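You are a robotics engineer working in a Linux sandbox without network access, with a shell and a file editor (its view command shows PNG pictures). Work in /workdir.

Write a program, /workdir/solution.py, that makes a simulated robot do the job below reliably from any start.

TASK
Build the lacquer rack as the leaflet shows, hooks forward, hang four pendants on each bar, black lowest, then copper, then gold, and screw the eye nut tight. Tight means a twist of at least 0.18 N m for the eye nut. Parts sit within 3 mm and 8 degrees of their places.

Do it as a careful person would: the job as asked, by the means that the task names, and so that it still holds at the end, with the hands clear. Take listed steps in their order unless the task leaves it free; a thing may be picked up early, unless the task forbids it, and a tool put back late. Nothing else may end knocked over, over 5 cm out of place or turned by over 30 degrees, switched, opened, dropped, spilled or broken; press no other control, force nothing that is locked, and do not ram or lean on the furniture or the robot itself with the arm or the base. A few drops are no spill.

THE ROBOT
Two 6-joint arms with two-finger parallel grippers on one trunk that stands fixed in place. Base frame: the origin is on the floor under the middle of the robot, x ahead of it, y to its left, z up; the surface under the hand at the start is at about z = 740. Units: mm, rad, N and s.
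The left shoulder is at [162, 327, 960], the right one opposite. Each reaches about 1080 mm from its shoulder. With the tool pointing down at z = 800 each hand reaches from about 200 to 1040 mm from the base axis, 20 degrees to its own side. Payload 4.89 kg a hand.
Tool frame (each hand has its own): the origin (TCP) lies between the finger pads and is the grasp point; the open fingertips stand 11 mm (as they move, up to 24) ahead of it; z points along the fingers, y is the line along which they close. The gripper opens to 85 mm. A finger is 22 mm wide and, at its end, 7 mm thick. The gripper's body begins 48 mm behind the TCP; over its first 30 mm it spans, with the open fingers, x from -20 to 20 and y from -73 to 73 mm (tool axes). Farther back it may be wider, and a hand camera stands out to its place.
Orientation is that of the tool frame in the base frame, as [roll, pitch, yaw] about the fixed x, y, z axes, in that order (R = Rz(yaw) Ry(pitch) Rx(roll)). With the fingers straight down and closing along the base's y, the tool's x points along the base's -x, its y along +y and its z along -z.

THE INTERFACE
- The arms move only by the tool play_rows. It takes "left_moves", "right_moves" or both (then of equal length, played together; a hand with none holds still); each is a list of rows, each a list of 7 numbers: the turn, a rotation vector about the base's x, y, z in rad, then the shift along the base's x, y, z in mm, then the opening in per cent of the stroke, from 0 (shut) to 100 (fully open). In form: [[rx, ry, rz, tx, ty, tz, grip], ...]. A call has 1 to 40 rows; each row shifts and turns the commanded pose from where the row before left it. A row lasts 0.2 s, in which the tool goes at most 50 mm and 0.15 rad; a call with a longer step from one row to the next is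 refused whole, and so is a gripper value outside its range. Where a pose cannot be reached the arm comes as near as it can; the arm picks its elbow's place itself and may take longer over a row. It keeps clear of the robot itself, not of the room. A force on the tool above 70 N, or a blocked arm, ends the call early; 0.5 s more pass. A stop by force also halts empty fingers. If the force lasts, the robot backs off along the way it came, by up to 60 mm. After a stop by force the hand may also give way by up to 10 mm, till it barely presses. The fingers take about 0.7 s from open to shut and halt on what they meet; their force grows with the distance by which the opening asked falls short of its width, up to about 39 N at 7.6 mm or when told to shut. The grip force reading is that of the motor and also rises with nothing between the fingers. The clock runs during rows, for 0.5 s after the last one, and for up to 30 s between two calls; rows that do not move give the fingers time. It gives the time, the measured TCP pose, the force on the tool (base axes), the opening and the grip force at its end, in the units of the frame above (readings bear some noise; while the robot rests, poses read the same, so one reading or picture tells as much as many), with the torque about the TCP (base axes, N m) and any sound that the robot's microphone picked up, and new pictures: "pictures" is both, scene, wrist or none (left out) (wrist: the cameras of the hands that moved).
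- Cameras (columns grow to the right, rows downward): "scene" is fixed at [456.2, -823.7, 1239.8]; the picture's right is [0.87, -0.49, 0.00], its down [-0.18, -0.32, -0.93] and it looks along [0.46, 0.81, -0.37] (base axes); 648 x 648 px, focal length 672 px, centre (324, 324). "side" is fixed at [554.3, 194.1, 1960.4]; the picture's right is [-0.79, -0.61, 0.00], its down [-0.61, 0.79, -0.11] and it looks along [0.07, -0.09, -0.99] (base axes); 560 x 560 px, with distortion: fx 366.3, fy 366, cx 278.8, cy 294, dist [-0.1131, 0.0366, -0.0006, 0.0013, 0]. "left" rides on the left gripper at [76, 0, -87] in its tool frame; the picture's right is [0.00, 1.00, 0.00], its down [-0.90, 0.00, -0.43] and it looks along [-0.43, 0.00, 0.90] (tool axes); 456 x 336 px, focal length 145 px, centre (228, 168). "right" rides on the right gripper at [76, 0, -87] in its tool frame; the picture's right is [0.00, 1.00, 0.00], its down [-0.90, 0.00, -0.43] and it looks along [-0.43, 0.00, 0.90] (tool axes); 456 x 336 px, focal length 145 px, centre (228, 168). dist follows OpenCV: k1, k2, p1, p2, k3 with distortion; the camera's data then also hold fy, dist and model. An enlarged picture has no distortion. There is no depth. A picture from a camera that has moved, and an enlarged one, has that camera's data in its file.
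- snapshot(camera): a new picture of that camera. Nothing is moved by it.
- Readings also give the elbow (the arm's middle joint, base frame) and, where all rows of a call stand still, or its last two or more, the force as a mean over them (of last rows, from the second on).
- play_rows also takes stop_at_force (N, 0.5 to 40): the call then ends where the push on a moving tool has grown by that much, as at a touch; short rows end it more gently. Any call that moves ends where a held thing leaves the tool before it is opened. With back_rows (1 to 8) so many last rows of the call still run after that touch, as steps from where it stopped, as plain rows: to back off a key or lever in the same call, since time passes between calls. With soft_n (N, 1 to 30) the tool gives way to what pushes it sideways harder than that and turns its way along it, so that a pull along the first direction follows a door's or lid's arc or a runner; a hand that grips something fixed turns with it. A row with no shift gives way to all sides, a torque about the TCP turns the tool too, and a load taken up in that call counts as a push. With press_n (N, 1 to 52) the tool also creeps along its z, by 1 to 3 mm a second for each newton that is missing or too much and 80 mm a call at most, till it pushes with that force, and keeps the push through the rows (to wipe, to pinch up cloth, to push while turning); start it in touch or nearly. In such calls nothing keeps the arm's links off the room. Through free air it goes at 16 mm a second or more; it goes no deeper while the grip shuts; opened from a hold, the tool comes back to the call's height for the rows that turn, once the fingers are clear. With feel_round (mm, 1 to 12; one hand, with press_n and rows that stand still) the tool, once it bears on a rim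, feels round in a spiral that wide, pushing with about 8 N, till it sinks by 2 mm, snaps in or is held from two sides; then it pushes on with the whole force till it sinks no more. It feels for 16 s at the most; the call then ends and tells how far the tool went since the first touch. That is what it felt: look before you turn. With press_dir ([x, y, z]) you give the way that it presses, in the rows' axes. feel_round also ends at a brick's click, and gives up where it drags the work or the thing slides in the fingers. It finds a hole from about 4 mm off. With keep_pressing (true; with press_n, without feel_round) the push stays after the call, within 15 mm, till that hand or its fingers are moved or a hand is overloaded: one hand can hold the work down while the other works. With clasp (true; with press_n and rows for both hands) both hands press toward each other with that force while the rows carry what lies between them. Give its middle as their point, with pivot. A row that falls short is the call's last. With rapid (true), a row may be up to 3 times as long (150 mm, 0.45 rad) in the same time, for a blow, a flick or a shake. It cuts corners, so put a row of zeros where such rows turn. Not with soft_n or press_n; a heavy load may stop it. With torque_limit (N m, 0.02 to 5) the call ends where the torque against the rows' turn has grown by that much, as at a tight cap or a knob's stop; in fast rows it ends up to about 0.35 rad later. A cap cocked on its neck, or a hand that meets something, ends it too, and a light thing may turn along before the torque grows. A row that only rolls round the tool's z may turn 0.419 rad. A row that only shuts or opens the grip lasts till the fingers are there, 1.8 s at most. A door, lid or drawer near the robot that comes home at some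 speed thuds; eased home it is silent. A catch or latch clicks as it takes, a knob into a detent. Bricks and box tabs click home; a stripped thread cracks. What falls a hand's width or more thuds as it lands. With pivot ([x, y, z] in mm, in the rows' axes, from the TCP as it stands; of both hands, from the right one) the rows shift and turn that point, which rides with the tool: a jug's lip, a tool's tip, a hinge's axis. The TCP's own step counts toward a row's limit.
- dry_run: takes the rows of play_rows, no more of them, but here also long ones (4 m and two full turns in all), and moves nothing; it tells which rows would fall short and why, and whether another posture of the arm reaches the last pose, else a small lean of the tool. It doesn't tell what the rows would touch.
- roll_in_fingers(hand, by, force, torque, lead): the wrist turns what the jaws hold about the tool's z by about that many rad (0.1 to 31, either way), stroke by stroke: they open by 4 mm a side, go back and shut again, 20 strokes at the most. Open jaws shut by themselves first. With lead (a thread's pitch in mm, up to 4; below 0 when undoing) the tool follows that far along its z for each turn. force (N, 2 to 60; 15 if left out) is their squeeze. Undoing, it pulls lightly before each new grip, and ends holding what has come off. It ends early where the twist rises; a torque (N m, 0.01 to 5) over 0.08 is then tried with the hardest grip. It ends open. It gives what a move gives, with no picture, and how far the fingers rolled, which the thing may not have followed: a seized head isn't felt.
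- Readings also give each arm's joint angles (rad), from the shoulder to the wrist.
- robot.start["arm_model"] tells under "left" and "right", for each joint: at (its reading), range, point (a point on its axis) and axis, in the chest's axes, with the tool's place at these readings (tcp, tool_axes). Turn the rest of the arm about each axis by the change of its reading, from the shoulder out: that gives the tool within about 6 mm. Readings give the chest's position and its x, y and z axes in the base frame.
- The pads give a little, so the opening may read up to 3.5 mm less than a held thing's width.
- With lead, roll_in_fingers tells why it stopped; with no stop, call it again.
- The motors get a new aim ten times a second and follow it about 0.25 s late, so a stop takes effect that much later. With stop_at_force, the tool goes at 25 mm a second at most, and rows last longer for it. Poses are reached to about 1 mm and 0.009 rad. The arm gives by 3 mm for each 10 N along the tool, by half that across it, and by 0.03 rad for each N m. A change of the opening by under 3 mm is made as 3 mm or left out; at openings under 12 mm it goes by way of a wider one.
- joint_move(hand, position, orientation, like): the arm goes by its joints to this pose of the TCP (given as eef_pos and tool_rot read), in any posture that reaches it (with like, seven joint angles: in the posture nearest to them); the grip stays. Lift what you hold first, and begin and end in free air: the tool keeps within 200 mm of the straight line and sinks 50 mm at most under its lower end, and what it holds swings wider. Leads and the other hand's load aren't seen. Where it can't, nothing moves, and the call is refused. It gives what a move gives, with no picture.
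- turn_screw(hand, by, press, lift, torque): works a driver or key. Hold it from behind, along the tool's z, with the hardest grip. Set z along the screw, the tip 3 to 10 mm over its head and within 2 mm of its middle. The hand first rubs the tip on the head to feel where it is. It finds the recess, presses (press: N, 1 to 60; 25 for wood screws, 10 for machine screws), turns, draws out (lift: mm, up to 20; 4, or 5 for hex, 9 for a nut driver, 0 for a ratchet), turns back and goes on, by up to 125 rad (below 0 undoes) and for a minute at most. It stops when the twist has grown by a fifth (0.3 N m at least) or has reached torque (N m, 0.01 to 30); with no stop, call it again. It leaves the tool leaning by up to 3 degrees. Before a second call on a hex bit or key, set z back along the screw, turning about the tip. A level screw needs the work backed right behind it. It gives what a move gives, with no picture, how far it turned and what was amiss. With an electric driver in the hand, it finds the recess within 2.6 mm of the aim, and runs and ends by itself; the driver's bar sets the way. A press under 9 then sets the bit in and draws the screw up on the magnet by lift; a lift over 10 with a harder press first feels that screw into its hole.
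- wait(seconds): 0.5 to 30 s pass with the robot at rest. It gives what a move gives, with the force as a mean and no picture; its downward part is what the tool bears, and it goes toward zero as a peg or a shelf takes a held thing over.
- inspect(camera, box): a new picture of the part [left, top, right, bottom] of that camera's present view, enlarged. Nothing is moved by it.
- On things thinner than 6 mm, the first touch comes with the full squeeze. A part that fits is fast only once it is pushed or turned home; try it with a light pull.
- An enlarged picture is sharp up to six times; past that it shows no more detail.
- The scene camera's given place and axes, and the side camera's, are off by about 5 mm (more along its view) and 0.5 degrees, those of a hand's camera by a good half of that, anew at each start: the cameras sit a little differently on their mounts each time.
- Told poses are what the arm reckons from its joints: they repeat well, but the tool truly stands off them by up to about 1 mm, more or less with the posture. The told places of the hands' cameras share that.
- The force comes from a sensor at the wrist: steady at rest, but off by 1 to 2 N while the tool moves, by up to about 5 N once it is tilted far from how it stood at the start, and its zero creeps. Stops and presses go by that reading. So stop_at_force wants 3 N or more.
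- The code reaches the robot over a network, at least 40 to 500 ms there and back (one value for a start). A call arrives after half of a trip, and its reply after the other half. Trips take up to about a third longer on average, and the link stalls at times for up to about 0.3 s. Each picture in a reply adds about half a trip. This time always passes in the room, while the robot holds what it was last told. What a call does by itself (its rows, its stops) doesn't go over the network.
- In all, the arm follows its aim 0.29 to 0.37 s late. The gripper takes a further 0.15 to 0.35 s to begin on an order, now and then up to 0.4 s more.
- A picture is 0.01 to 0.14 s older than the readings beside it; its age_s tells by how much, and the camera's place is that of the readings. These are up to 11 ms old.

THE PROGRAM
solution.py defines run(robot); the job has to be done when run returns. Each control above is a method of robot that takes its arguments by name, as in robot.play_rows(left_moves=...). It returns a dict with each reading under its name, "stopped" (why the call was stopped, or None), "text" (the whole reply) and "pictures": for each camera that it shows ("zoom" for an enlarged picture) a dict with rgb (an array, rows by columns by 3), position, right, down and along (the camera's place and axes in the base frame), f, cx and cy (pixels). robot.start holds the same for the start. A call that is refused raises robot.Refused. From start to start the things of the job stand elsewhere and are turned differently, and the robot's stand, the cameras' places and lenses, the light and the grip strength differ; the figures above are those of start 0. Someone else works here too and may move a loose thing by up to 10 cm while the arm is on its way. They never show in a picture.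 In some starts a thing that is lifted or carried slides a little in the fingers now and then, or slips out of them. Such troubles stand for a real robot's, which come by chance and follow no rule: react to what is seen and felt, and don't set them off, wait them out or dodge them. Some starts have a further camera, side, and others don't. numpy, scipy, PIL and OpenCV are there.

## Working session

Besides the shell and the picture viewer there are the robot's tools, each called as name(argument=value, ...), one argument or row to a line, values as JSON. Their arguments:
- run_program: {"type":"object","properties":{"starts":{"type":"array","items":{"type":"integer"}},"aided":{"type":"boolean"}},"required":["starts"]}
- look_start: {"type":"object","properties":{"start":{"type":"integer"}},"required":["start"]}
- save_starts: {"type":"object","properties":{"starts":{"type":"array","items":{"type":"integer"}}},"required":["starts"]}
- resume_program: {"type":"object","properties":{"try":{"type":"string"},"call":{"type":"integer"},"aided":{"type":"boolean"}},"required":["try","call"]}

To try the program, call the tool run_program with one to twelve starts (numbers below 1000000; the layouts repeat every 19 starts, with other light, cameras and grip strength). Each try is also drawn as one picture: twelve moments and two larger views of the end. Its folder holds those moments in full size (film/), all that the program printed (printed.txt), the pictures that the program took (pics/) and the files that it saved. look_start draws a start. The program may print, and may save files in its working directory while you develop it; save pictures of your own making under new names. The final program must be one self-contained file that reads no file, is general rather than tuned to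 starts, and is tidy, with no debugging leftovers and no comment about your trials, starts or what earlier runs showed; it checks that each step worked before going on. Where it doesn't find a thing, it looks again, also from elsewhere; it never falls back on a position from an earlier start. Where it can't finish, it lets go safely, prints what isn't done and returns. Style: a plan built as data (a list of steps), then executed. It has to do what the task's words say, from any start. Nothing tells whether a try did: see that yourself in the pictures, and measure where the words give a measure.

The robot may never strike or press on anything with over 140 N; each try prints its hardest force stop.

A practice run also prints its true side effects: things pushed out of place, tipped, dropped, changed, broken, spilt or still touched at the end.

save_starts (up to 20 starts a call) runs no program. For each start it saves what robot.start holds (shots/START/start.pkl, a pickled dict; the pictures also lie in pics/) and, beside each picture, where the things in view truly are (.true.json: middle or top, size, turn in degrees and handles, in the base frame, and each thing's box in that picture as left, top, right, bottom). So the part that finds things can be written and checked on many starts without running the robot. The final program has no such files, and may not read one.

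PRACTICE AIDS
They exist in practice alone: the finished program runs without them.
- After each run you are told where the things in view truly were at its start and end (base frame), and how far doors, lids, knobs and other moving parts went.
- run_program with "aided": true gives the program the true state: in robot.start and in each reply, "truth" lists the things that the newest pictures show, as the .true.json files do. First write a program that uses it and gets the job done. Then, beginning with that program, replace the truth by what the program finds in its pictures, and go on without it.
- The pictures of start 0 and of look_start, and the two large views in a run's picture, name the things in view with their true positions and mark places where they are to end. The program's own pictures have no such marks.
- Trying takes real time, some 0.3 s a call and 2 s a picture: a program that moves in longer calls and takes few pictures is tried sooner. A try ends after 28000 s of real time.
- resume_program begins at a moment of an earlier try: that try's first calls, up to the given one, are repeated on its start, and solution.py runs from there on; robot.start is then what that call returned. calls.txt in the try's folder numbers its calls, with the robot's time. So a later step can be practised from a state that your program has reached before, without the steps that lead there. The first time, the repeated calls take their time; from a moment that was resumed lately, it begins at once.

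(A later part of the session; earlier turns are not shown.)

```bash
cd /workdir; cat dev/src/40_fit.py dev/src/45_survey.py
```

```text
# ---------------------------------------------------------------- fitting a shape to pictures

OPPONENT = np.array([[0.33, 0.33, 0.33], [1.6, -1.6, 0], [0.5, 0.9, -1.4]], np.float32)


def freedoms(frame=None, **spread):
    """Ways in which a pose may be off, as rows (shift, turn): x, y, z in mm and rx, ry, rz in degrees."""
    axes = np.eye(3) if frame is None else frame
    rows = [np.r_[size * axes[:, "xyz".index(name)], 0, 0, 0] if len(name) == 1 else
            np.r_[0, 0, 0, np.radians(size) * axes[:, "xyz".index(name[1])]] for name, size in spread.items()]
    return np.array(rows)


def outline(shape, pose, view, others=()):
    """The visible outline: its points, their outward normals in the picture, and which are of the shape's colour."""
    eye = pose.inverse() @ view.camera.p
    loops = [(piece.contour(eye), piece.middle, 1, piece in shape.coloured) for piece in shape.pieces]
    loops += [(np.stack([rim, np.roll(rim, 1, 0)], 1), rim.mean(0), -1, True) for rim in shape.holes]
    found = []
    for edges, middle, outward, coloured in loops:
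        if not len(edges):
            continue
        ends = np.clip(view.project(pose @ edges), -600, 1000)
        run = np.r_[0, np.cumsum(np.linalg.norm(ends[:, 1] - ends[:, 0], axis=1) + 1e-6)]
        spacing = max(2.0, run[-1] / 220)
        where = np.interp(np.arange(spacing / 2, run[-1], spacing), run, np.arange(len(run)))
        a, b = edges[where.astype(int)].transpose(1, 0, 2)
        normal = unit(np.cross(b - a, a - eye))
        normal *= outward * np.sign(((a - middle) * normal).sum(1))[:, None]
        found.append(np.c_[a + (where % 1)[:, None] * (b - a), normal, np.full((len(a), 2), (coloured, outward))])
    found = np.vstack(found)
    found = found[view.frames(view.project(pose @ found[:, :3]), 3)]
    points, normals = pose @ found[:, :3], found[:, 3:6] @ pose.R.T
    beside = points + 0.4 * normals
    hidden = shape.hides(pose, view.camera.p, beside, 10.0) & (found[:, 7] > 0) | view.behind_hand(beside)
    for other, place in others:
        hidden |= other.hides(place, view.camera.p, beside, 0.99)
    return points[~hidden], unit(normals @ view.camera.R[:, :2])[~hidden], found[~hidden, 6] > 0


def edge_profile(view, colour, points, normals, coloured, steps):
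    """The strength of colour edges along each normal, and how well each suits the rim of that colour."""
    lines = view.project(points)[:, None] + steps[:, None] * normals[:, None]
    shift = normals[:, None]
    strength = np.linalg.norm((sample(view.rgb, lines + shift) - sample(view.rgb, lines - shift)) @ OPPONENT.T, axis=-1)
    strength /= (sample(view.rgb, lines + 4 * shift) + sample(view.rgb, lines - 4 * shift)).mean(-1) / 2 + 15
    masks = [view.likeness(*shade) for shade in shades(colour)]
    suits = [(0.2 + 0.8 * sample(mask, lines - 1.5 * shift)) * (1 - 0.6 * sample(mask, lines + 2 * shift)) for mask in masks]
    suits = np.where(coloured[:, None], np.max(suits, 0), 0.6)
    return strength, suits * ramp(strength, 0.04, 0.22) * view.frames(lines)


@dataclass
class Fit:
    pose: Pose
    match: float = 0.0   # how much of the outline of the shape's colour lies on suitable edges
    extra: float = 0.0   # the same for the other pieces
    count: int = 0       # how many points of the outline were in view
    worst: float = 0.0   # the match in the worst view

    @property
    def score(self):
        return self.match + self.extra / 2


def fit(shape, colour, pose, views, free, others=()):
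    """Moves a pose within its freedoms till the shape's outline lies on the edges in the views."""
    start, offset, result = pose, np.zeros(len(free)), Fit(pose)
    for scale in (1.0, 0.45, 0.2, 0.08, 0, 0):
        pose, rows = start.nudged(offset @ free), []
        for view in views:
            points, normals, coloured = outline(shape, pose, view, others)
            if coloured.sum() >= 8:
                moved = points + 0.01 * (free[:, None, :3] + np.cross(free[:, None, 3:], points - pose.p))
                slopes = ((view.project(moved) - view.project(points)) * normals).sum(-1).T / 0.01
                rows.append((view, points, normals, coloured, slopes))
        if not rows:
            return Fit(start)
        if scale:
            trials = scale * scatter(len(free), 700)
            score = np.zeros(len(trials))
            for view, points, normals, coloured, slopes in rows:
                swing = scale * np.linalg.norm(slopes, axis=1)
                reach = int(min(2.5 * swing.max(), 150)) + 2
                _, table = edge_profile(view, colour, points, normals, coloured, np.arange(-reach, reach + 1.0))
                slack = 0.08 * len(free) * np.median(swing)
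                table = ndimage.maximum_filter1d(table, 2 * int(slack / 2) + 1)
                table = ndimage.gaussian_filter1d(table, 0.5 + slack / 2)
                index = np.clip(np.rint(slopes @ trials.T).astype(int) + reach, 0, 2 * reach)
                score += np.take_along_axis(table, index, 1).sum(0)
            offset = offset + trials[np.argmax(score * (1 - 0.01 * ((offset + trials) ** 2).sum(1)))]
            continue
        steps, gathered = np.arange(-3, 3.01, 0.25), []
        for view, points, normals, coloured, slopes in rows:
            strength, table = edge_profile(view, colour, points, normals, coloured, steps)
            best = np.argmax(table * np.sqrt(strength) * np.exp(-steps ** 2 / 12), 1)
            strength = strength * (np.abs(steps - steps[best, None]) <= 1.01)
            peak = np.maximum(strength - 0.7 * strength.max(1, keepdims=True), 0)
            gathered.append(np.c_[peak @ steps / (peak.sum(1) + 1e-9), table[np.arange(len(best)), best], coloured, slopes])
        miss, trust, coloured, slopes = np.split(np.vstack(gathered), (1, 2, 3), 1)
        # One more unknown widens the whole outline, as blur and exposure do.
        slopes, step = np.c_[slopes, np.ones(len(slopes))], np.zeros(len(free) + 1)
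        for _ in range(4):
            left = miss[:, 0] - slopes @ step
            weights = trust[:, 0] / (1 + (left / 1.5) ** 2) ** 2 * min(1, 60 / len(left))
            step += np.linalg.solve(slopes.T @ (slopes * weights[:, None]) + np.eye(len(step)),
                                    slopes.T @ (weights * left) - np.r_[offset, 0] - step)
        offset = offset + step[:-1]
        hits, coloured = trust[:, 0] * ramp(np.abs(left), 2.5, 1.0), coloured[:, 0] > 0
        each = np.split(hits, np.cumsum([len(part) for part in gathered])[:-1])
        result = Fit(start.nudged(offset @ free), hits[coloured].mean(), hits[~coloured].sum() / (np.sum(~coloured) + 5) / 0.6,
                     int(coloured.sum()), min((part.sum() + 5) / (len(part) + 10) for part in each))
    return result


# ---------------------------------------------------------------- finding things on the bench

CELL = 2.5
BENCH = np.stack(np.meshgrid(np.arange(200, 1200, CELL), np.arange(-660, 660, CELL), [TABLE], indexing="ij"), -1)[:, :, 0]


@dataclass
class Rest:
    """A way in which a kind of thing lies."""
    pose: Pose            # the thing's frame when its middle is over the origin, at yaw zero
    yaw_step: float       # how finely its top view must be turned to find it
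    twins: tuple = (0,)   # turns that give nearly the same top view
    level: bool = True    # whether it needs nothing to lean on


def leaning(slope):
    return Rest(Pose((0, 0, 1.5 + PENDANT_RADIUS * math.sin(math.radians(slope))), turn(Y, slope - 90)), 30, (0, 180), False)


# The first rest of each kind is the one in which it is laid out.
RESTS = {
    "stocked stand": [Rest(Pose(), 6)],
    "foot": [Rest(Pose((-25, 0, 0)), 6, (0, 180))],
    "bar": [Rest(pose, 3, (0, 180)) for pose in (Pose(), Pose((8, 0, 11), turn(Y, -90)), Pose(HUB_HEIGHT * Z, turn(X, 180)))],
    "sleeve": [Rest(Pose(), 360), Rest(Pose((-27, 0, 13), turn(Y, 90)), 15)],
    "nut": [Rest(Pose((-17, 0, 16.5), turn(Y, 108.6)), 30, tuple(range(0, 360, 45))), Rest(Pose(), 360, (0, 45, 90, 135))],
    "pendant": [Rest(Pose(1.5 * Z, turn(Y, -90)), 360), Rest(Pose(PENDANT_RADIUS * Z), 12), leaning(35), leaning(68)],
}
SPINS = [Pose(R=turn(Z, yaw)) for yaw in range(0, 360, 15)]
# The turns that leave a kind of thing looking the same.
TWINS = {"foot": SPINS[:1], "bar": SPINS[:1], "pendant": SPINS[::12], "nut": SPINS[::12],
         "sleeve": SPINS + [Pose(SLEEVE_LENGTH * Z, turn(X, 180)) @ spin for spin in SPINS]}
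ROUND_AXIS = {"pendant": "x", "nut": "z"}
PENDANT_TINTS = {"black": (0.03, -0.15, -1.75), "copper": (0.53, 0.27, -0.85), "gold": (0.11, 0.62, -0.68)}


def levelled(kind, pose):
    """The nearest pose in which a thing rests on level ground. A nut that lies is rolled about its own axis."""
    if kind == "nut" and pose.R[2, 2] < 0.9:
        pose = pose @ Pose(R=turn(Z, np.degrees(np.arctan(pose.R[2, 1] / pose.R[2, 0]))))
    ups = [pose.R @ twin.R @ rest.pose.R[2] for rest in RESTS[kind] if rest.level for twin in TWINS[kind]]
    ups += [unit(Z - pose.R[2, 0] * pose.R[:, 0] + 1e-9)] * (kind == "pendant")
    up, middle = max(ups, key=lambda up: up[2]), SHAPES[kind].pieces[0].middle
    R = turn(np.cross(up, Z) + 1e-9, angle(up, Z)) @ pose.R
    return Pose(pose @ middle - R @ middle, R)


def within(place, radius):
    """The part of the bench round a place."""
    return np.linalg.norm((BENCH - place)[..., :2], axis=-1) < radius


def bench_colour(views):
    """The commonest colour that a camera sees in the bench's plane."""
    seen = []
    for view in views:
        pixels, shown = view.shows(BENCH[100:320:4, 80:-80:4].reshape(-1, 3))
        seen.append(log_colours(sample(view.rgb, pixels[shown])))
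    seen = np.vstack(seen)
    seen = seen[(seen[:, RED] > 0.03) & (seen[:, YELLOW] > 0.15)]
    near = (np.abs(seen - np.median(seen, 0)) < (0.08, 0.15, 1.0)).all(1)
    return np.median(seen[near], 0)


def top_view(views, measure, height, bodies=()):
    """A measure of the views' pixels as seen from above, at a height over the bench, past some known bodies."""
    points = BENCH + height * Z
    total, weight = np.zeros((2, *BENCH.shape[:2]), np.float32)
    for view in views:
        pixels, shown = view.shows(points)
        steep = shown * (1 - sample(view.silhouette(bodies, 2), pixels)) * np.abs(unit(points - view.camera.p)[..., 2]) ** 4
        total += steep * sample(measure(view), pixels)
        weight += steep
    return total / (weight + 0.02)


def like(*colours):
    return lambda view: view.likeness(*colours)


def not_wood(view):
    return cv2.dilate(1 - view.likeness("wood"), np.ones((3, 3), np.uint8))


def peaks(picture, least, count):
    """The cells of the highest peaks of a map of the bench."""
    cells = np.argwhere((picture == ndimage.maximum_filter(picture, 11)) & (picture > least))
    return sorted(map(tuple, cells), key=lambda cell: -picture[cell])[:count]


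def likely_places(views, kind, colours, rest, area, count, others=()):
    """The places (x, y, yaw) within an area where the top view looks most like a thing at rest."""
    bodies = [rest.pose @ piece.corners for piece in SHAPES[kind].coloured]
    corners, colours = np.vstack(bodies), [*colours, *PENDANT_TINTS] if kind == "stocked stand" else colours
    height = (corners[:, 2].max() + corners[:, 2].min()) / 2
    known = [pose @ piece.corners for shape, pose in others for piece in shape.coloured]
    picture = top_view(views, like(*colours), height, [body for body in known if body[:, 2].max() > TABLE + height + 3])
    half = int(np.linalg.norm(corners[:, :2], axis=1).max() / CELL) + 8
    best, yaws = np.zeros((2, *picture.shape))
    for yaw in np.arange(0, 180, rest.yaw_step):
        stamp = np.zeros((2 * half + 1, 2 * half + 1), np.uint8)
        for body in bodies:
            cells = (body @ turn(Z, yaw).T)[:, 1::-1] / CELL + half
            cv2.fillConvexPoly(stamp, cv2.convexHull((cells * 16).astype(np.int32)), 1, shift=4)
        away = ndimage.distance_transform_edt(stamp == 0)
        around = (away > 2) & (away < 7)
        score = area * cv2.filter2D(picture, -1, stamp / stamp.sum() - around / around.sum())
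        yaws[score > best], best = yaw, np.maximum(best, score)
    return [(*BENCH[cell][:2], yaws[cell]) for cell in peaks(best, 0.08, count)]


def nearest_views(views, place):
    """The four views that show a place best from above."""
    views = [view for view in views if view.frames(view.project(place), -20) and unit(view.camera.p - place)[2] > 0.5]
    return sorted(views, key=lambda view: np.linalg.norm(view.camera.p - place) / view.focal)[:4]


def resting_freedoms(kind, pose, spread, tilted=False):
    """The ways in which a thing that rests may be off by about `spread` mm."""
    swing = np.degrees(spread / np.linalg.norm(SHAPES[kind].corners @ pose.R[:2].T, axis=1).max())
    free = [freedoms(x=spread, y=spread)]
    if kind != "sleeve" or abs(pose.R[2, 2]) < 0.9:
        free.append(freedoms(rz=swing))
    if kind == "nut" and pose.R[2, 2] < 0.9:
        free.append(freedoms(pose.R, rz=10))
    if tilted:
        free += [freedoms(z=spread), freedoms(pose.R, rx=swing, ry=2 * spread, rz=swing)]
    return np.vstack(free)


def slot_freedoms(pose):
    return freedoms(pose.R, x=1.5, y=2, z=0.5, rx=3, ry=2)


def search(views, kind, colour, area, count, others, rests, tilted=False):
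    """Fits of the things of a kind that the views show within an area, the best first."""
    found, distinct = [], []
    for rest, shade in itertools.product(rests, shades(colour)):
        for x, y, yaw in likely_places(views, kind, shade, rest, area, count, others):
            seeing = nearest_views(views, vec(x, y, TABLE + 15))
            for pose in (flat(x, y, yaw + twin) @ rest.pose for twin in rest.twins):
                found.append(fit(SHAPES[kind], colour, pose, seeing, resting_freedoms(kind, pose, 4.0, tilted), others))
    for one in sorted(found, key=lambda one: -one.score):
        skin = one.pose @ SHAPES[kind].skin
        if tilted or all(SHAPES[kind].distance(other.pose.inverse() @ skin) > 0 for other in distinct):
            distinct.append(one)
    return distinct


def best_spin(views, kind, colour, pose, free, others):
    """The best fit of a thing whose turn about its own round axis isn't known."""
    if kind not in ROUND_AXIS:
        return fit(SHAPES[kind], colour, pose, views, free, others)
    axis = ROUND_AXIS[kind]
    free = np.vstack([free, freedoms(pose.R, **{"r" + axis: 8})])
    spins = [Pose(R=turn(np.eye(3)["xyz".index(axis)], spin)) for spin in range(0, 360, 30)]
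    fits = [fit(SHAPES[kind], colour, pose @ spin, views, free, others) for spin in spins]
    most = max(one.count for one in fits)
    return max(fits, key=lambda one: one.match * (one.count + most))


def lies_free(kind, pose, others):
    """Whether a thing at a pose stays out of the bench and of some other things."""
    skin = pose @ SHAPES[kind].skin
    return skin[:, 2].min() > TABLE - 4 and all(shape.distance(place.inverse() @ skin, 1.0) > -3.5 for shape, place in others)


def search_fallen(views, kind, colour, area, others):
    """Fits of a thing that may lie any way up, on the bench or on something low."""
    rests = [replace(rest, pose=rest.pose + lift * Z) for rest in RESTS[kind] for lift in (0, 9, 18)]
    found = [one for one in search(views, kind, colour, area, 2, others, rests, True) if lies_free(kind, one.pose, others)]
    return [best_spin(views, kind, colour, one.pose, resting_freedoms(kind, one.pose, 1.2, True), others) for one in found[:3]]


def pendant_colour(views, pose):
    """The colour of the pendant that stands in a slot, or None if none is seen there."""
    face = np.array([(0, y, z) for y in (-19, -15, -11, 11, 15, 19) for z in range(0, 17, 4) if math.hypot(y, z) < 22])
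    seen = [np.zeros((0, 3))]
    for view in views:
        ray = unit(pose.inverse() @ view.camera.p)
        if abs(ray[0]) > 0.2 and ray[2] > 0.6:
            pixels, shown = view.shows(pose @ face)
            shown &= ~SHAPES["pendant"].hides(pose @ Pose(36 * np.sign(ray[0]) * X), view.camera.p, pose @ face)
            seen.append(sample(view.tint, pixels[shown]))
    seen = np.vstack(seen)
    if len(seen) < 10:
        return None
    misses = {colour: np.linalg.norm((np.median(seen, 0) - tint) * (1, 0.7, 0.35)) for colour, tint in PENDANT_TINTS.items()}
    colour = min(misses, key=misses.get)
    return colour if misses[colour] < 0.27 else None
```

```bash
cd /workdir; cat dev/src/50_world.py dev/src/55_space.py
```

```text
# ---------------------------------------------------------------- what is on the bench

KIT = (("foot", "slate", 1), ("bar", "green", 3), ("sleeve", "white", 3), ("nut", "gold", 1),
       ("pendant", "black", 4), ("pendant", "copper", 4), ("pendant", "gold", 4))
GOOD_MATCH, FAIR_MATCH, POOR_MATCH = 0.6, 0.5, 0.35
SITE_A, SITE_B, SITE_C = 255, 470, 30
FLOOR, LEVELS = BENCH[::3, ::3], np.arange(0, 330, 3 * CELL)
# What the work needs of the bench round the foot and round a stand, each in its own frame.
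WORK_AREA = box((-50, 105), (-150, 150), (0, 60))
STAND_AREA = box((-125, 125), (-55, 55), (0, 20))


@dataclass(eq=False)
class Thing:
    kind: str
    colour: str
    pose: Pose
    seat: Pose = None   # its place in the foot's frame, once it is a part of the rack
    sure: bool = True   # false from when a hand goes for it till it is seen again

    @property
    def shape(self):
        return SHAPES[self.kind]

    @property
    def middle(self):
        return self.pose @ self.shape.pieces[0].middle

    @property
    def name(self):
        return f"{self.colour} pendant" if self.kind == "pendant" else self.kind


def overlap(a, b):
    return (np.linalg.norm(a.pose.p - b.pose.p) < 300
            and a.shape.distance(a.pose.inverse() @ (b.pose @ b.shape.skin), 1.0) < -1.0)


def carve(views, things):
    """Which cells of the space over the floor plan the clutter may fill.

    It ends where a view sees through to bare wood or to a known thing. It is tall only where the views agree
    on its colour, or where it is broad and reaches out of the pictures."""
    skins = np.vstack([thing.pose @ thing.shape.skin for thing in things] + [np.zeros((0, 3))])
    size = (*FLOOR.shape[:2], len(LEVELS))
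    solid, seen = np.ones(size, bool), np.zeros(size, np.uint8)
    from_above, from_anywhere = np.full((2, *size, 4), -9, np.float16)
    for view in views:
        known = view.depths(skins)
        clear = cv2.medianBlur(((view.likeness("wood") > 0.4) | (known > 0)).astype(np.float32), 3)
        clear, known = cv2.erode(clear, np.ones((3, 3), np.uint8)), cv2.dilate(known, np.ones((3, 3), np.uint8))
        hues = cv2.erode(np.dstack([view.tint[..., :2], -view.tint[..., :2]]), np.ones((5, 5), np.uint8))
        for layer, level in enumerate(LEVELS):
            (pixels, shown), rays = view.shows(FLOOR + level * Z), FLOOR + level * Z - view.camera.p
            depth, steep, hidden = np.linalg.norm(rays, axis=-1), unit(rays)[..., 2] < -0.55, sample(known, np.rint(pixels))
            shown &= (steep | (level < 200)) & ((hidden == 0) | (depth < hidden + 25))
            solid[shown, layer] &= sample(clear, pixels[shown]) < 0.5
            for bounds, chosen in ((from_above, shown & steep), (from_anywhere, shown)):
                bounds[chosen, layer] = np.maximum(bounds[chosen, layer], sample(hues, pixels[chosen]))
            seen[:, :, layer] += shown & steep
    clash_above, clash = ((bounds[..., :2] + bounds[..., 2:]).max(-1) > 0.2 for bounds in (from_above, from_anywhere))
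    tops = solid[..., :1] * solid * (LEVELS + LEVELS[1])
    agreed = (tops * np.logical_and.accumulate(solid & ((seen >= 2) & ~clash | (LEVELS < 70)), 2)).max(2)
    unseen = (tops * ~np.logical_or.accumulate(clash_above & (LEVELS > 110), 2)).max(2)
    broad = ndimage.grey_opening(unseen * (unseen > 115), 11, mode="nearest")
    return solid & (LEVELS < np.maximum(agreed, broad)[..., None])


class World:
    """The things of the job, the clutter round them and the free bench between."""

    def __init__(self):
        self.things, self.lost, self.clutter = [], [], np.zeros((0, 3))
        self.bench = self.elbow_room = None   # maps of the bench: where it is, and how far it is free of clutter
        self.bare = None                      # where nothing but the job's things stood at first
        self.decoys = {}                      # maps of the clutter that has the colour of a part

    def all(self, kind):
        return [thing for thing in self.things if thing.kind == kind]

    @property
    def is_read(self):
        return len(self.all("foot")) == 1 and len(self.all("stand")) == 2

    @property
    def foot(self):
        return self.all("foot")[0]

    @property
    def rack(self):
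        return [thing for thing in self.things if thing.seat]

    @property
    def loose(self):
        return [thing for thing in self.things if not thing.seat and thing.kind not in ("foot", "stand")]

    def lacking(self):
        return [(kind, colour) for kind, colour, count in KIT if sum(thing.colour == colour for thing in self.all(kind)) < count]

    def slots(self):
        return [stand.pose @ Pose((x, 0, SLOT_HEIGHT)) for stand in self.all("stand") for x in SLOTS]

    def in_slot(self, thing):
        return thing.kind == "pendant" and any(np.linalg.norm(slot.p - thing.pose.p) < 8 for slot in self.slots())

    def free_round(self, points):
        """How far the bench is free of clutter round each point."""
        return ndimage.map_coordinates(self.elbow_room, ((points - FLOOR[0, 0])[:, :2] / (3 * CELL)).T, order=0)

    @property
    def site(self):
        """Where the rack is built: before the stands, where both hands reach its top. The foot keeps its heading."""
        if self.foot.seat:
            return self.foot.pose
        x, y, _ = np.mean([stand.pose.p for stand in self.all("stand")], 0)
        middle = vec(max(x - SITE_A, SITE_B) - SITE_C * self.foot.pose.R[0, 0], np.clip(y, -130, 130), TABLE)
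        sites = [Pose(middle + (dx, dy, 0), self.foot.pose.R) for dx in (0, 20, 40) for dy in (0, -30, 30)]
        return max(sites, key=lambda site: min(self.free_round(site @ WORK_AREA).min(), 15))

    @property
    def work_space(self):
        """The room that the rack needs at its site, and the foot on its way there."""
        return Shape([self.site @ WORK_AREA, np.vstack([pose @ (PLATE * (1, 1, 3)) for pose in (self.foot.pose, self.site)])])

    def shift_rack(self, pose):
        """Gives the foot a new pose, and all that sits on it too."""
        change = pose @ self.foot.pose.inverse()
        for thing in {self.foot, *self.rack}:
            thing.pose = change @ thing.pose

    def around(self, thing):
        """The shapes and poses of the things that may hide a thing."""
        return [(other.shape, other.pose) for other in self.things
                if other is not thing and np.linalg.norm(other.pose.p[:2] - thing.pose.p[:2]) < 260]

    def is_new(self, thing):
        return all(np.linalg.norm(other.middle - thing.middle) > 14 for other in self.all(thing.kind))

    def settle(self, thing):
        """Lays a thing that is nearly at rest onto the bench or the foot's plate, and lifts any other out of them."""
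        level = levelled(thing.kind, thing.pose)
        corners, level_corners = thing.pose @ thing.shape.corners, level @ thing.shape.corners
        on_plate = self.foot.shape.coloured[0].distance(self.foot.pose.inverse() @ vec(*thing.middle[:2], TABLE + 8)) < 0
        ground = TABLE + PLATE_TOP * on_plate
        is_level = np.abs(level_corners - corners)[:, 2].max() < 3 or thing.kind == "nut"
        if is_level and abs(level_corners[:, 2].min() - ground) < 5:
            thing.pose = level + (ground - level_corners[:, 2].min()) * Z
        else:
            thing.pose = thing.pose + max(0.0, TABLE - corners[:, 2].min()) * Z

    def read(self, views):
        """Finds the things as they are laid out."""
        wood = ndimage.binary_opening(top_view(views, like("wood"), 0) > 0.5, np.ones((9, 9)))
        self.bench = ndimage.binary_closing(np.logical_or.accumulate(wood, 0), np.ones((1, 61)), border_value=1)
        stands = search(views, "stocked stand", "brown", self.bench, 4, (), RESTS["stocked stand"])[:2]
        self.things = [Thing("stand", "brown", stand.pose) for stand in stands if stand.score > GOOD_MATCH]
        self.things += [Thing("pendant", colour, slot) for slot in self.slots() if (colour := pendant_colour(views, slot))]
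        for kind, colour, count in KIT:
            for found in search(views, kind, colour, self.bench, 4 * count, (), RESTS[kind][:1]) if kind != "pendant" else ():
                thing = Thing(kind, colour, levelled(kind, found.pose))
                if found.match > GOOD_MATCH and (kind, colour) in self.lacking() and not any(overlap(other, thing) for other in self.things):
                    self.things.append(thing)
        self.map_clutter(views)
        cluttered = ndimage.zoom(self.elbow_room, 3, order=0)[:len(BENCH), :BENCH.shape[1]] < 10
        self.bare = ~cluttered & (ndimage.maximum_filter(self.unknown(views), 5) < 0.3)
        self.decoys = {colour: cluttered & ndimage.binary_dilation(top_view(views, like(*shades(colour)[-1]), 8) > 0.2, iterations=4)
                       for _, colour, _ in KIT}

    def unknown(self, views):
        """A map of what stands on the bench besides the known things."""
        return top_view(views, not_wood, 22, [thing.pose @ piece.corners for thing in self.things for piece in thing.shape.pieces])

    def map_clutter(self, views):
        area = ndimage.binary_erosion(self.bench[::3, ::3], iterations=2, border_value=1)
        solid = carve(views, self.things) & area[..., None]
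        self.elbow_room = ndimage.distance_transform_edt(area & ~solid[..., 0]) * 3 * CELL
        solid = ndimage.maximum_filter(solid, (2, 2, 1))
        cells = np.argwhere(solid & ~ndimage.binary_erosion(solid, border_value=1))
        self.clutter = FLOOR[0, 0] + cells * 3 * CELL - (CELL, CELL, 0)

    def confirms(self, views, thing):
        """Whether the views of a survey show a thing in its place."""
        free = resting_freedoms(thing.kind, thing.pose, 1.5)
        found = fit(thing.shape, thing.colour, thing.pose, nearest_views(views, thing.middle), free, self.around(thing))
        return thing.sure and found.match > 0.45

    def follow_foot(self, views):
        """Finds the foot again, with all that sits on it, if it has been moved."""
        if not self.confirms(views, self.foot):
            for found in search(views, "foot", "slate", self.bench, 3, (), RESTS["foot"])[:1]:
                about = found.pose.R[:, 0] @ self.foot.pose.R[:, 0] < 0
                self.shift_rack(found.pose @ Pose(50 * X, turn(Z, 180)) if about else found.pose)
        self.foot.sure = True

    def review(self, views):
        """Counts the loose things as lost whose places are in doubt."""
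        gone = [thing for thing in self.loose if not (thing.sure if thing.kind == "pendant" else self.confirms(views, thing))]
        self.things, self.lost = [thing for thing in self.things if thing not in gone], gone + self.lost

    def unexplained(self, colour):
        """The bench without the places that are known to have a colour."""
        known = [within(thing.middle, 14) for thing in self.things if thing.colour == colour]
        return self.bench & ~np.any([self.decoys[colour], *known], 0)

    def identify(self, views, suspect):
        """Enters a thing of a suspect's kind as it lies, if close views show one round it."""
        kind, colour, others = suspect.kind, suspect.colour, self.around(suspect)
        found = search_fallen(views, kind, colour, self.unexplained(colour) & within(suspect.middle, 120), others)
        found.append(best_spin(views, kind, colour, suspect.pose, resting_freedoms(kind, suspect.pose, 2.0, True), others))
        found = [one for one in found if lies_free(kind, one.pose, others)]
        for slot in self.slots() if kind == "pendant" else ():
            if np.linalg.norm(slot.p - suspect.middle) < 90 and self.is_new(Thing(kind, colour, slot)):
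                found.append(best_spin(views, kind, colour, slot, slot_freedoms(slot), others))
        for one in sorted(found, key=lambda one: -one.score):
            if one.match >= FAIR_MATCH and one.worst >= 0.25 and self.is_new(thing := Thing(kind, colour, one.pose)):
                self.settle(thing)
                self.things.append(thing)
                return True
        return False

    def suspects(self, views, kind, colour):
        """Things that the views of a survey hint at, or that were lost, the likeliest first."""
        others = [(thing.shape, thing.pose) for thing in self.things]
        found = search(views, kind, colour, self.unexplained(colour), 3, others, RESTS[kind])
        poses = [slot for slot in self.slots() if kind == "pendant" and pendant_colour(views, slot) == colour]
        poses += [one.pose for one in found if one.match > GOOD_MATCH]
        news = ndimage.gaussian_filter((self.bare & (self.unknown(views) > 0.4)).astype(float), 4)
        poses += [Pose(BENCH[cell]) @ RESTS[kind][0].pose for cell in peaks(news, 0.12, 3)]
        for thing in self.lost:
            if (thing.kind, thing.colour) == (kind, colour):
                poses.append(thing.pose + min(0.0, TABLE + 5 - (thing.pose @ thing.shape.corners)[:, 2].min()) * Z)
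        poses += [self.foot.pose @ Pose(30 * X) @ RESTS[kind][0].pose] + [one.pose for one in found if one.match <= GOOD_MATCH]
        return [thing for pose in poses if self.is_new(thing := Thing(kind, colour, pose))][:8]


# ---------------------------------------------------------------- keeping clear

TRAVEL_ROOM = 15.0
BLOCKED = -100.0
ROW_SHIFT, ROW_TURN = 45.0, 0.125

# Places of the right hand (x, y, z, yaw, lean, roll); the left one mirrors them. The first is also where they wait.
LOOKOUTS = ((500, -410, 1050, 0, 0, 0), (510, -160, 1050, 0, 0, 0), (680, -190, 1050, 75, 45, 0),
            (730, -160, 1050, 0, 0, 0), (720, -430, 1050, 0, 0, 0), (880, -430, 1080, 0, 20, -140),
            (860, -170, 1080, 15, 20, -140))
LOOKOUT_SHIFTS = ((0, 0, 0), (-45, -35, 10), (-20, 25, 25))


def lookout(hand, place, shift=(0, 0, 0)):
    x, y, z, yaw, lean, roll = place
    mirror = -SIDE[hand]
    return Pose((vec(x, y, z) + shift) * (1, mirror, 1), tool(mirror * yaw, lean, mirror * roll))


def home(hand):
    return lookout(hand, LOOKOUTS[0])


def link_balls(hand, pose):
    """Middles and radii of balls that enclose the arm from the elbow to the gripper, or None out of reach."""
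    posture = arm_posture(hand, pose)
    if posture is None:
        return None
    (elbow, forearm, knee, wrist), along = posture[1], pose.R[:, 2]
    side, step = unit(knee - forearm), unit(wrist - knee)
    rods = [(elbow + 7 * side, forearm + 7 * side, 14, 60), (forearm - 16 * side, knee + 6 * side, 8, 48),
            (knee - 8 * step, wrist + 8 * step, 6, 48), (wrist - 16 * along, wrist + 66 * along, 5, 46)]
    return (np.vstack([np.linspace(a, b, count) for a, b, count, _ in rods]),
            np.concatenate([np.full(count, radius) for *_, count, radius in rods]))


def chart(hand, pose):
    """A tool pose as place, lean and yaw. Straight lines in these numbers keep the wrist within its range."""
    axis = np.cross(-Z, pose.R[:, 2])
    lean = unit(axis + 1e-12) * math.atan2(np.linalg.norm(axis), -pose.R[2, 2])
    yaw = heading(-Rotation.from_rotvec(-lean).apply(pose.R[:, 0]))
    posture = arm_posture(hand, pose, slack=0.15)
    unwound = -SIDE[hand] * np.degrees(posture[0][0] - posture[0][5]) if posture else 0.0
    return np.r_[pose.p, lean[:2], np.radians(unwound + wrap(yaw - unwound))]


def unchart(place):
    return Pose(place[:3], Rotation.from_rotvec(np.r_[place[3:5], 0]).as_matrix() @ tool(np.degrees(place[5])))


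def rows_between(a, b):
    return np.maximum(np.linalg.norm((b - a)[..., :3], axis=-1) / ROW_SHIFT, np.linalg.norm((b - a)[..., 3:], axis=-1) / ROW_TURN)


@dataclass
class Load:
    """A shape that rides with the tool."""
    shape: Shape
    pose: Pose


class Space:
    """What one arm has to keep clear of: the bench, all on it and the other arm."""

    def __init__(self, world, hand, other_pose, without=None, extra=()):
        balls, radii = link_balls(OTHER[hand], other_pose)
        spokes = np.vstack([np.eye(3), -np.eye(3)])[:, None] * (radii[:, None] + 30)
        clouds = [world.clutter, (balls + spokes).reshape(-1, 3), other_pose @ (1.3 * hand_shape(85).corners), *extra]
        clouds += [thing.pose @ thing.shape.skin for thing in world.things if thing is not without]
        points = np.vstack(clouds)
        self.hand, self.points = hand, points[np.argsort(points[:, 0])]
        self.tall = cKDTree(thin_out(points[points[:, 2] > TABLE + 30], 8.0))

    def distance(self, shape, pose, limit):
        corners = pose @ shape.corners
        low, high = corners.min(0) - limit, corners.max(0) + limit
        near = self.points[slice(*np.searchsorted(self.points[:, 0], (low[0], high[0])))]
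        near = near[(near[:, 1] > low[1]) & (near[:, 1] < high[1]) & (near[:, 2] > low[2]) & (near[:, 2] < high[2])]
        return shape.distance((near - pose.p) @ pose.R, limit)

    def room(self, pose, gap, load=None, limit=TRAVEL_ROOM):
        """How near arm, hand and load come to anything, up to a limit. Fingers and load may come near the bench."""
        links = link_balls(self.hand, pose)
        if links is None:
            return BLOCKED
        (balls, radii), hand = links, hand_shape(round(gap))
        corners, fingers = pose @ hand.corners, hand.corners[:, 2] > -30
        x, y, _ = np.vstack([corners, balls[14:] - radii[14:, None] * X]).T
        if corners[fingers, 2].min() < TABLE + 0.5 or ((x < TRUNK_FRONT) & (np.abs(y) < TRUNK_SIDE)).any():
            return BLOCKED
        room = min(limit, corners[~fingers, 2].min() - TABLE, (balls[:, 2] - radii).min() - TABLE - 10,
                   (self.tall.query(balls, distance_upper_bound=120)[0] - radii).min() - 8)
        room = self.distance(hand, pose, room)
        return self.distance(load.shape, pose @ load.pose, room) if load else room

    def along(self, poses, gap):
        """The least room of the empty hand on the straight stretches through some poses."""
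        room = TRAVEL_ROOM
        for a, b in zip(poses, poses[1:]):
            for share in np.linspace(1, 0, int(np.linalg.norm(b.p - a.p) / 25) + 2):
                room = self.room(Pose(a.p + share * (b.p - a.p), a.R), gap, limit=room)
                if room <= 0:
                    return room
        return room

    def route(self, start, goal, gap, load, margin):
        """The poses at the corners of the quickest way to a goal that keeps a margin, or None."""
        @functools.lru_cache(maxsize=None)
        def room(place):
            return self.room(unchart(np.array(place)), gap, load, margin)

        def passable(a, b):
            need = max(min(room(a), room(b)) - 1.5, -3)
            count = int(3 * rows_between(np.array(a), np.array(b))) + 1
            order = sorted(range(1, count), key=lambda i: -(i & -i))
            return all(room(tuple(np.add(a, np.subtract(b, a) * i / count))) >= need for i in order)

        def exits(place):
            back, inwards = -unchart(place).R[:, 2], unit((ARM_BASE[self.hand] - place[:3]) * (1, 1, 0))
            rises = [0, 35, 80, 140] + [rise for rise in vec(1030, 1090) - place[2] if rise > 160 or 0 < rise < 70]
            shifts = [rise * Z for rise in rises] + [70 * back, 160 * back, 100 * inwards + 50 * Z, 200 * inwards + 120 * Z]
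            return [place + np.r_[shift, 0, 0, 0] for shift in shifts]

        a, b = chart(self.hand, start), chart(self.hand, goal)
        ways_out, ways_in = exits(a), exits(b)
        stops = [np.r_[u[:3] + rise * Z, v[3:]] for u, v in ((a, b), (b, a)) for rise in (35, 90)]
        stops += [np.r_[x, SIDE[self.hand] * y, z, turned_to] for x in (380, 560, 740) for y in (-100, 120, 330)
                  for z in (930, 1080) for turned_to in (a[3:], b[3:], (a + b)[3:] / 2)]
        places = np.array([b, *ways_in, *ways_out, *stops])
        first_out, to_go = 1 + len(ways_in), rows_between(places, b)
        queue = [(rows_between(a, places[i]) + to_go[i], i, [tuple(a)]) for i in range(first_out, first_out + len(ways_out))]
        heapq.heapify(queue)
        reached = set()
        while queue:
            cost, i, way = heapq.heappop(queue)
            place = tuple(places[i])
            if i in reached or i and room(place) < margin or not passable(way[-1], place):
                continue
            way = way + [place] * (place != way[-1])
            if i == 0:
                return [unchart(np.array(place)) for place in way[1:]] or [goal]
            reached.add(i)
            costs = cost - to_go[i] + rows_between(places[i], places) + 1.5 + to_go
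            for j in set(range(i >= first_out, len(places))) - reached:
                heapq.heappush(queue, (costs[j], j, way))
        return None
```

```bash
cd /workdir; cat dev/src/60_moves.py dev/src/70_arm.py
```

```text
# ---------------------------------------------------------------- grips and moves

APPROACH = 75.0
LEAST_ROOM = 1.5
STEEP_ENOUGH = -0.5   # the upward part of the fingers' direction, at most
FINISHED_RACK = Piece(box((-10, 35), (-140, 140), (0, POST_TOP))).skin(8.0)


@dataclass(eq=False)
class Grip:
    pose: Pose       # the tool in the thing's frame
    width: float     # of the thing between the pads, or None where it will turn as the fingers shut
    opening: float   # on the way in and out
    cost: float = 0.0
    sink: float = 0.0   # how much lower the fingertips feel for what the thing lies on


def grip_at(point, rotation, behind_tips, width, opening, cost=0.0, aside=0.0):
    """A grip that has a point of the thing some way behind the fingertips."""
    in_tool = vec(aside, 0, fingertip(width or 20) - behind_tips)
    return Grip(Pose(point - rotation @ in_tool, rotation), width, opening, cost)


def pinches():
    """Grips from any side on the nut as it lies; across the ring they stay above it."""
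    lying = RESTS["nut"][0].pose
    grips = []
    for yaw, lean, roll in itertools.product(range(0, 360, 15), (0, 25, 33, 38, 42, 52), (0, 180)):
        askew, R = abs(wrap(2 * yaw)) / 2, tool(yaw, lean, roll)
        lowest = max(3 * math.cos(math.radians(lean)) + 8 * math.sin(math.radians(lean)), 9 if lean == 0 else 0)
        point = lying @ vec(0, 0, 5.5)
        point[2] = max(point[2], lowest + (14 if askew > 40 else 3))
        grip = grip_at(point, R, 9 if lean == 0 else 3, None, 38 if askew < 20 else 46, askew / 10 + lean / 25)
        grips.append(Grip(lying.inverse() @ grip.pose, grip.width, grip.opening, grip.cost))
    return grips


def disc_grip(spin, lean, roll, cost):
    """A grip across a pendant that stands; `lean` is from its face."""
    return grip_at((0, 0, 0), turn(X, spin) @ tool(180, lean, roll), 4.5, 50, 60, cost, 6 if roll else -6)


def rim_grip(spin, lean, roll, cost):
    """A grip across a pendant that lies flat, with the lowest corners of the pads."""
    corner = 0 if lean == 90 else -11 * math.cos(math.radians(roll))
    grip = grip_at(turn(X, spin) @ (0.7, 0, 1), turn(X, spin) @ tool(180, lean, roll), 0, 50, 60, cost, corner)
    return replace(grip, sink=6.0)


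ROLLS = (0, 180)
# For each kind: the grips that can fit it to the rack, then in levels those that can bring it to where the former work.
GRIPS = {
    "foot": [[grip_at((0, 0, 70), tool(yaw, lean), 10, width, 36, width - 8 + (lean - 40) / 4)
              for yaw, width in ((90, 8), (-90, 8), (0, 16), (180, 16)) for lean in (40, 48)]],
    "sleeve": [[grip_at((0, 0, 36), tool(0, lean, roll), depth, 26, 42, cost)
                for lean, roll, depth, cost in ((40, 0, 10, 0), (48, 0, 10, 2), (54, 180, 10, 4), (48, 0, 3, 5), (56, 0, 4, 5))],
               [grip_at((0, 0, 36), tool(0, lean, roll), 6 - (lean == 70), 26, 38, abs(wrap(4 * lean)) / 80)
                for lean in (0, 20, 40, 54, 70, 90) for roll in ROLLS]],
    "bar": [[grip_at((0, 0, 14.5), tool(yaw, 40), 6.5, 22, 38) for yaw in (90, -90)],
            [grip_at((0, 0, 12), tool(yaw, lean, roll), 4.5 if lean else 9, 22, 36, lean / 20)
             for yaw in (90, -90) for lean in (0, 20, 40) for roll in ROLLS] +
            [grip_at((18, y, 9.5), tool(180, lean), 0, 5, 21, 5 + abs(lean - 35) / 4) for y in HOOKS[:2] for lean in (25, 35, 42)],
            [grip_at((17, y, 8.5), tool(180, lean, roll), 0, 5, 21) for y in HOOKS[:2] for lean in (135, 142) for roll in ROLLS]],
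    "pendant": [[disc_grip(0, *how) for how in ((15, 0, 0), (24, 0, 3), (8, 0, 4), (17, 180, 5), (6, 180, 6), (-8, 180, 7))] +
                [disc_grip(spin, lean, 0, 6 + abs(spin) / 10) for spin in (-24, -12, 12, 24) for lean in (15, 24)] +
                [rim_grip(spin, lean, 0, 6 + abs(spin) / 10 + (60 - lean) / 10) for spin in (0, -20, 20) for lean in (60, 50)],
                [grip(spin, lean, 0, abs(spin) / 10) for spin in (0, -8, 8)
                 for grip, lean in ((disc_grip, 15), (disc_grip, 30), (rim_grip, 48), (rim_grip, 42))],
                [disc_grip(spin, lean, roll, 1 + roll / 90) for spin in range(0, 360, 10)
                 for lean, roll in ((15, 0), (24, 0), (40, 0), (60, 0), (10, 180))] +
                [rim_grip(spin, lean, roll, 2 + (90 - lean) / 10) for spin in range(0, 360, 20)
                 for lean, roll in ((90, 0), (70, 0), (70, 180), (52, 0))]],
    "nut": [[grip_at((0, 0, 4.5), tool(90), 0, 26, 44)],
            [grip_at((0, 0, 5), tool(0, 65.6, 180), 4, 26, 46), grip_at((0, 0, 5), tool(0, 56.6), 4, 26, 46, 2)] +
            [grip_at((0, 0, 4 + lean / 6), tool(90, lean, roll), 0, 26, 44, lean / 20) for lean in (0, 20, 40) for roll in ROLLS],
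            pinches()],
}
LIFT = {"pendant": 55.0, "foot": 12.0}


def backed(pose, distance):
    return pose + -distance * pose.R[:, 2]


def most_tip(kind, rest):
    """How far from a rest a thing may be let go, and still fall into it."""
    return {"nut": 13.0, "pendant": 65.0 * abs(rest[2, 0])}.get(kind, 0.0)


def suits(kind, grip, R):
    """Whether the fingers come from above, with a grip on a thing that is turned so."""
    return any((R @ twin.R @ grip.pose.R)[2, 2] <= STEEP_ENOUGH for twin in TWINS[kind])


def way_in(kind, seat):
    """The poses through which a thing comes to its seat in the rack."""
    if kind == "pendant":
        hole = ((75, 15), (44, 14.5), (33, 13), (21, 4), (20.5, -2.5))
        return [seat @ Pose(vec(forward, 0, height - EYE_HEIGHT) - HUNG) for forward, height in hole]
    return [seat + (LIFT["foot"] if kind == "foot" else TABLE + STUD_TOP + 4 - seat.p[2]) * Z, seat]


def way_out(kind, pose):
    """Where the hand goes when it has let go of a thing in the rack."""
    if kind == "pendant":
        return pose + (20 * Z - 50 * unit(pose.R[:, 2] * (1, 1, 0)))
    return backed(pose, APPROACH)


@dataclass(eq=False)
class Move:
    thing: Thing
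    hand: str
    grip: Grip
    twin: Pose           # the turn of the thing's frame that the grip refers to
    score: float
    target: Pose = None  # where the thing is to go
    origin: Pose = None  # where it was gripped
    held: Pose = None    # the thing in the tool's frame, once it is gripped


def strain(hand, pose):
    """A cost for postures near the arm's limits."""
    joints = arm_posture(hand, pose)[0]
    return 3 * ramp(np.minimum(joints - JOINT_LOW, JOINT_HIGH - joints), 0.5, 0).max()


class Planner:
    """Chooses hand, grip and target for one thing."""

    def __init__(self, world, thing, seat=None, rack_finished=False):
        self.world, self.thing, self.kind, self.site = world, thing, thing.kind, world.site
        self.seat = seat or thing.kind == "bar" and self.site @ Pose((PLATE_TOP + SLEEVE_LENGTH) * Z)
        self.fitting, extra = {}, [self.site @ FINISHED_RACK] * rack_finished
        self.spaces = {hand: Space(world, hand, home(OTHER[hand]), thing, extra) for hand in HANDS}

    def later(self):
        return Planner(self.world, self.thing, rack_finished=True)

    def pick_room(self, hand, grip, pose):
        """The room for gripping the thing at a pose, or for leaving it there."""
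        at, space = pose @ grip.pose, self.spaces[hand]
        if at.R[2, 2] > STEEP_ENOUGH:
            return BLOCKED
        room = space.room(at, grip.width or 20)
        if room >= LEAST_ROOM:
            room = min(room, space.along([backed(at, APPROACH), at], grip.opening))
        if room >= LEAST_ROOM:
            room = space.room(at + LIFT.get(self.kind, 20) * Z, grip.width or 20, limit=room)
        return room

    def picks(self, grips, pose):
        for hand, grip, twin in itertools.product(HANDS, grips, TWINS[self.kind]):
            room = self.pick_room(hand, grip, pose @ twin)
            if room >= LEAST_ROOM:
                score = min(room, 12) - grip.cost - strain(hand, pose @ twin @ grip.pose)
                yield Move(self.thing, hand, grip, twin, score - (SIDE[hand] * pose.p[1] < 0))

    def best_picks(self, grips):
        return sorted(self.picks(grips, self.thing.pose), key=lambda move: -move.score)

    def seatings(self, hand, grip):
        """Scores and poses of the ways to bring the thing to its seat with a grip."""
        space, seat = self.spaces[hand], self.seat
        for twin in SPINS if self.kind in ("sleeve", "nut") else SPINS[:1]:
            sliding = [self.thing.pose + LIFT["foot"] * Z] if self.kind == "foot" else []
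            poses = [pose @ twin @ grip.pose for pose in sliding + way_in(self.kind, seat)]
            room = space.along(poses, grip.width)
            if room >= LEAST_ROOM:
                room = min(room, space.along([way_out(self.kind, poses[-1]), poses[-1]], grip.opening))
            if room >= LEAST_ROOM:
                facing = abs(wrap(np.degrees(chart(hand, poses[0])[5])))
                yield min(room, 12) - max(strain(hand, pose) for pose in poses) - facing / 60, seat @ twin

    def direct(self):
        """The best move that takes the thing from where it is to its seat, or None."""
        moves, seatings = [], {}
        for move in self.best_picks(GRIPS[self.kind][0]):
            key = move.hand, move.grip
            if key not in seatings:
                seatings[key] = max(self.seatings(move.hand, move.grip), key=lambda pair: pair[0], default=None)
                if seatings[key]:
                    score, target = seatings[key]
                    way = np.linalg.norm((target.p - self.thing.pose.p)[:2])
                    moves.append(replace(move, score=move.score + score - way / 80, target=target))
        return max(moves, key=lambda move: move.score, default=None)

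    def free_places(self, lie, avoid):
        """Poses on free bench that the work doesn't need, for the thing as it is turned in `lie`, the nearest first."""
        taken = [thing.pose @ thing.shape.skin for thing in self.world.things if thing is not self.thing]
        taken += [stand.pose @ Piece(STAND_AREA).skin(8.0) for stand in self.world.all("stand")]
        taken += [piece.skin(8.0) for piece in self.world.work_space.pieces]
        taken = np.vstack(taken + [thing.pose.p + Piece(turned((100, 0), (100, 9))).skin(8.0) for thing in avoid])
        away = cKDTree(thin_out(taken[:, :2], 5.0)).query(FLOOR[..., :2], distance_upper_bound=100)[0]
        away = np.minimum(away, self.world.elbow_room - 20)
        outline_ = thin_out((self.thing.shape.skin @ lie.T)[:, :2], 10.0)
        middles = FLOOR[::4, ::4][away[::4, ::4] > 30]
        places = []
        for yaw in range(0, 360, 30):
            cells = (middles[:, None, :2] + outline_ @ turn(Z, yaw)[:2, :2].T - FLOOR[0, 0, :2]) / (3 * CELL)
            room = ndimage.map_coordinates(away, np.moveaxis(cells, -1, 0), order=0).min(1)
            cost = np.linalg.norm(middles - self.thing.pose.p, axis=1) + abs(wrap(yaw)) / 3 - 4 * np.minimum(room, 50)
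            places += [(c, Pose(middle, turn(Z, yaw) @ lie)) for c, middle, r in zip(cost, middles, room) if r > 24]
        return [pose for _, pose in sorted(places, key=lambda pair: pair[0])]

    def resting(self, pose, grip=None):
        """The pose raised or lowered till the thing, or else a finger, comes down on the bench."""
        lowest = (pose @ self.thing.shape.corners)[:, 2].min()
        if grip:
            lowest = min(lowest, (pose @ grip.pose @ hand_shape(round(grip.width or 20)).corners)[:, 2].min() - 1)
        return pose + (TABLE - lowest) * Z

    def fits(self, hand, grip):
        """Whether a hand can bring the thing to its seat with a grip, as far as that is known."""
        if (hand, grip) not in self.fitting:
            self.fitting[hand, grip] = not self.seat or any(self.seatings(hand, grip))
        return self.fitting[hand, grip]

    def useful(self, level, R):
        """The grips of a level that may serve when the thing is turned so."""
        return [grip for grip in GRIPS[self.kind][level]
                if suits(self.kind, grip, R) and (level or any(self.fits(hand, grip) for hand in HANDS))]

    def handy(self, pose, level=0):
        """Whether a grip of a level will work well on the thing at a pose, however far the rack has grown."""
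        grips = self.useful(level, pose.R)
        allowance = all(grip.cost >= 4 for grip in grips)
        return any(pick.score + pick.grip.cost * allowance > 8 and (level or self.fits(pick.hand, pick.grip))
                   for pick in self.later.picks(grips, pose))

    def lies(self, move, level):
        """The turns in which a move can leave the thing for a grip of a level, each with the turn that it then takes."""
        rests = [levelled(self.kind, self.thing.pose @ move.twin).R] * (self.kind != "pendant")
        for rest, twin in itertools.product(RESTS[self.kind], TWINS[self.kind][:2]):
            if rest.level and all(angle((rest.pose @ twin).R[2], R[2]) > 20 for R in rests):
                rests.append((rest.pose @ twin).R)
        for rest in rests:
            along = rest @ move.grip.pose.R[:, 2]
            lie = turn(np.cross(along, -Z) + 1e-9, np.clip(angle(along, -Z) - 45, 0, most_tip(self.kind, rest))) @ rest
            if (lie @ move.grip.pose.R)[2, 2] <= STEEP_ENOUGH and self.useful(level, rest):
                yield lie, rest

    def relocation(self, level, avoid=()):
        """A move with grips of a level to a free place, far from some things, where the level before works; or None."""
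        picks = self.best_picks(GRIPS[self.kind][level])
        for move in [move for move in picks if move in [other for other in picks if other.hand == move.hand][:3]]:
            for lie, rest in self.lies(move, level - 1):
                for place in self.free_places(lie, avoid)[:1500]:
                    target = self.resting(place, move.grip)
                    if arm_posture(move.hand, target @ move.grip.pose, slack=-0.2) is None:
                        continue
                    settled = self.resting(Pose(target.p, target.R @ lie.T @ rest))
                    if self.pick_room(move.hand, move.grip, target) >= 7 and self.handy(settled, level - 1):
                        return replace(move, target=target)
        return None


# ---------------------------------------------------------------- the arms in motion

STROKE = 85.0
FINE_PIXEL, COARSE_PIXEL = 0.3, 0.42   # mm; the shapes aren't known any better, least of all a pendant's toothed rim


class Trouble(Exception):
    """A step didn't go as it should; it is tried again after a new look."""


class Arm:
    """One arm with its gripper and camera."""

    def __init__(self, robot, hand, readings):
        self.robot, self.hand, self.readings = robot, hand, readings
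        self.lens = robot.start["pictures"][hand]
        self.opening, self.mount, self.calibration, self.bench = STROKE, NOMINAL_MOUNT, 0.0, None

    @property
    def pose(self):
        turned_by = Rotation.from_euler("xyz", self.readings[f"{self.hand}_tool_rot"])
        return Pose(self.readings[f"{self.hand}_eef_pos"], turned_by.as_matrix())

    @property
    def gap(self):
        return self.readings[f"{self.hand}_finger_gap"]

    def call(self, control, **arguments):
        """Runs a control of the robot and tells why it stopped, if it did."""
        try:
            reply = getattr(self.robot, control)(**arguments)
        except self.robot.Refused as refusal:
            raise Trouble(f"{control} was refused: {refusal}") from None
        self.readings.update(reply)
        if any(words in (reply["stopped"] or "") for words in ("left the tool", "blocked")):
            raise Trouble(reply["stopped"])
        return reply["stopped"]

    def row(self, step=np.zeros(6)):
        return [*map(float, step[3:]), *map(float, step[:3]), min(100.0, 100 * self.opening / STROKE)]

    def rows(self, poses, pace=1.0, pause=True):
        """Rows that lead through poses on straight stretches."""
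        rows, here = [], self.pose
        for pose in poses:
            a, b = chart(self.hand, here), chart(self.hand, pose)
            for place in np.linspace(a, b, int(rows_between(a, b) / pace) + 2)[1:]:
                rows.append(self.row(here.step_to(unchart(place))))
                here = unchart(place)
            rows += [self.row()] * pause
        return rows

    def play(self, rows, **options):
        for first in range(0, len(rows), 40):
            if stopped := self.call("play_rows", **{f"{self.hand}_moves": rows[first:first + 40]}, **options):
                return stopped
        return None

    def go(self, poses, pace=1.0):
        """Moves through free air."""
        for way in poses, poses[-1:]:
            if stopped := self.play(self.rows(way, pace)):
                raise Trouble(f"the {self.hand} hand didn't get there: {stopped}")
            if np.linalg.norm(self.pose.p - poses[-1].p) < 8:
                return
        raise Trouble(f"the {self.hand} hand doesn't reach that far")

    def feel(self, poses, force, pace=0.25):
        """Moves gently, up to a touch."""
        return self.play(self.rows(poses, pace, pause=False), stop_at_force=force)

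    def press(self, force, **options):
        """Creeps on till the tool pushes with a force."""
        return self.play([self.row()] * 5, press_n=force, **options)

    def set_opening(self, opening):
        self.opening = opening
        self.play([self.row()])

    def enlarge(self, box_):
        return self.robot.inspect(camera=self.hand, box=[int(round(edge)) for edge in box_])["pictures"]["zoom"]

    def view(self, box_):
        return View(self.enlarge(box_), self.pose @ self.mount, self.pose, self.gap, self.bench)

    def look(self, points, margin=12.0, pixel=FINE_PIXEL):
        """A view that is enlarged round some points."""
        local = (self.pose @ self.mount).inverse() @ points
        depth = np.maximum(local[:, 2:], 20)
        pixels = np.vstack([(local[:, :2] + side * margin) / depth for side in (-1, 1)])
        pixels = np.clip(pixels * self.lens["f"] + (self.lens["cx"], self.lens["cy"]), 0, PICTURE_SIZE)
        finest = min(6.0, np.median(depth) / pixel / self.lens["f"])
        size = PICTURE_SIZE * min(1.0, max(1 / finest, *(np.ptp(pixels, axis=0) / PICTURE_SIZE)))
        corner = np.clip((pixels.min(0) + pixels.max(0) - size) / 2, 0, PICTURE_SIZE - size)
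        return self.view([*corner, *(corner + size)])

    def look_at(self, thing, margin):
        return self.look(thing.pose @ thing.shape.corners, margin, COARSE_PIXEL if thing.kind == "pendant" else FINE_PIXEL)

    def calibrate(self):
        """Finds the camera's place on the hand; the fingers must be open."""
        mount, quality = calibrate_mount(self.enlarge((114, 140, 342, 308)))
        if quality > self.calibration:
            self.mount, self.calibration = mount, quality
```

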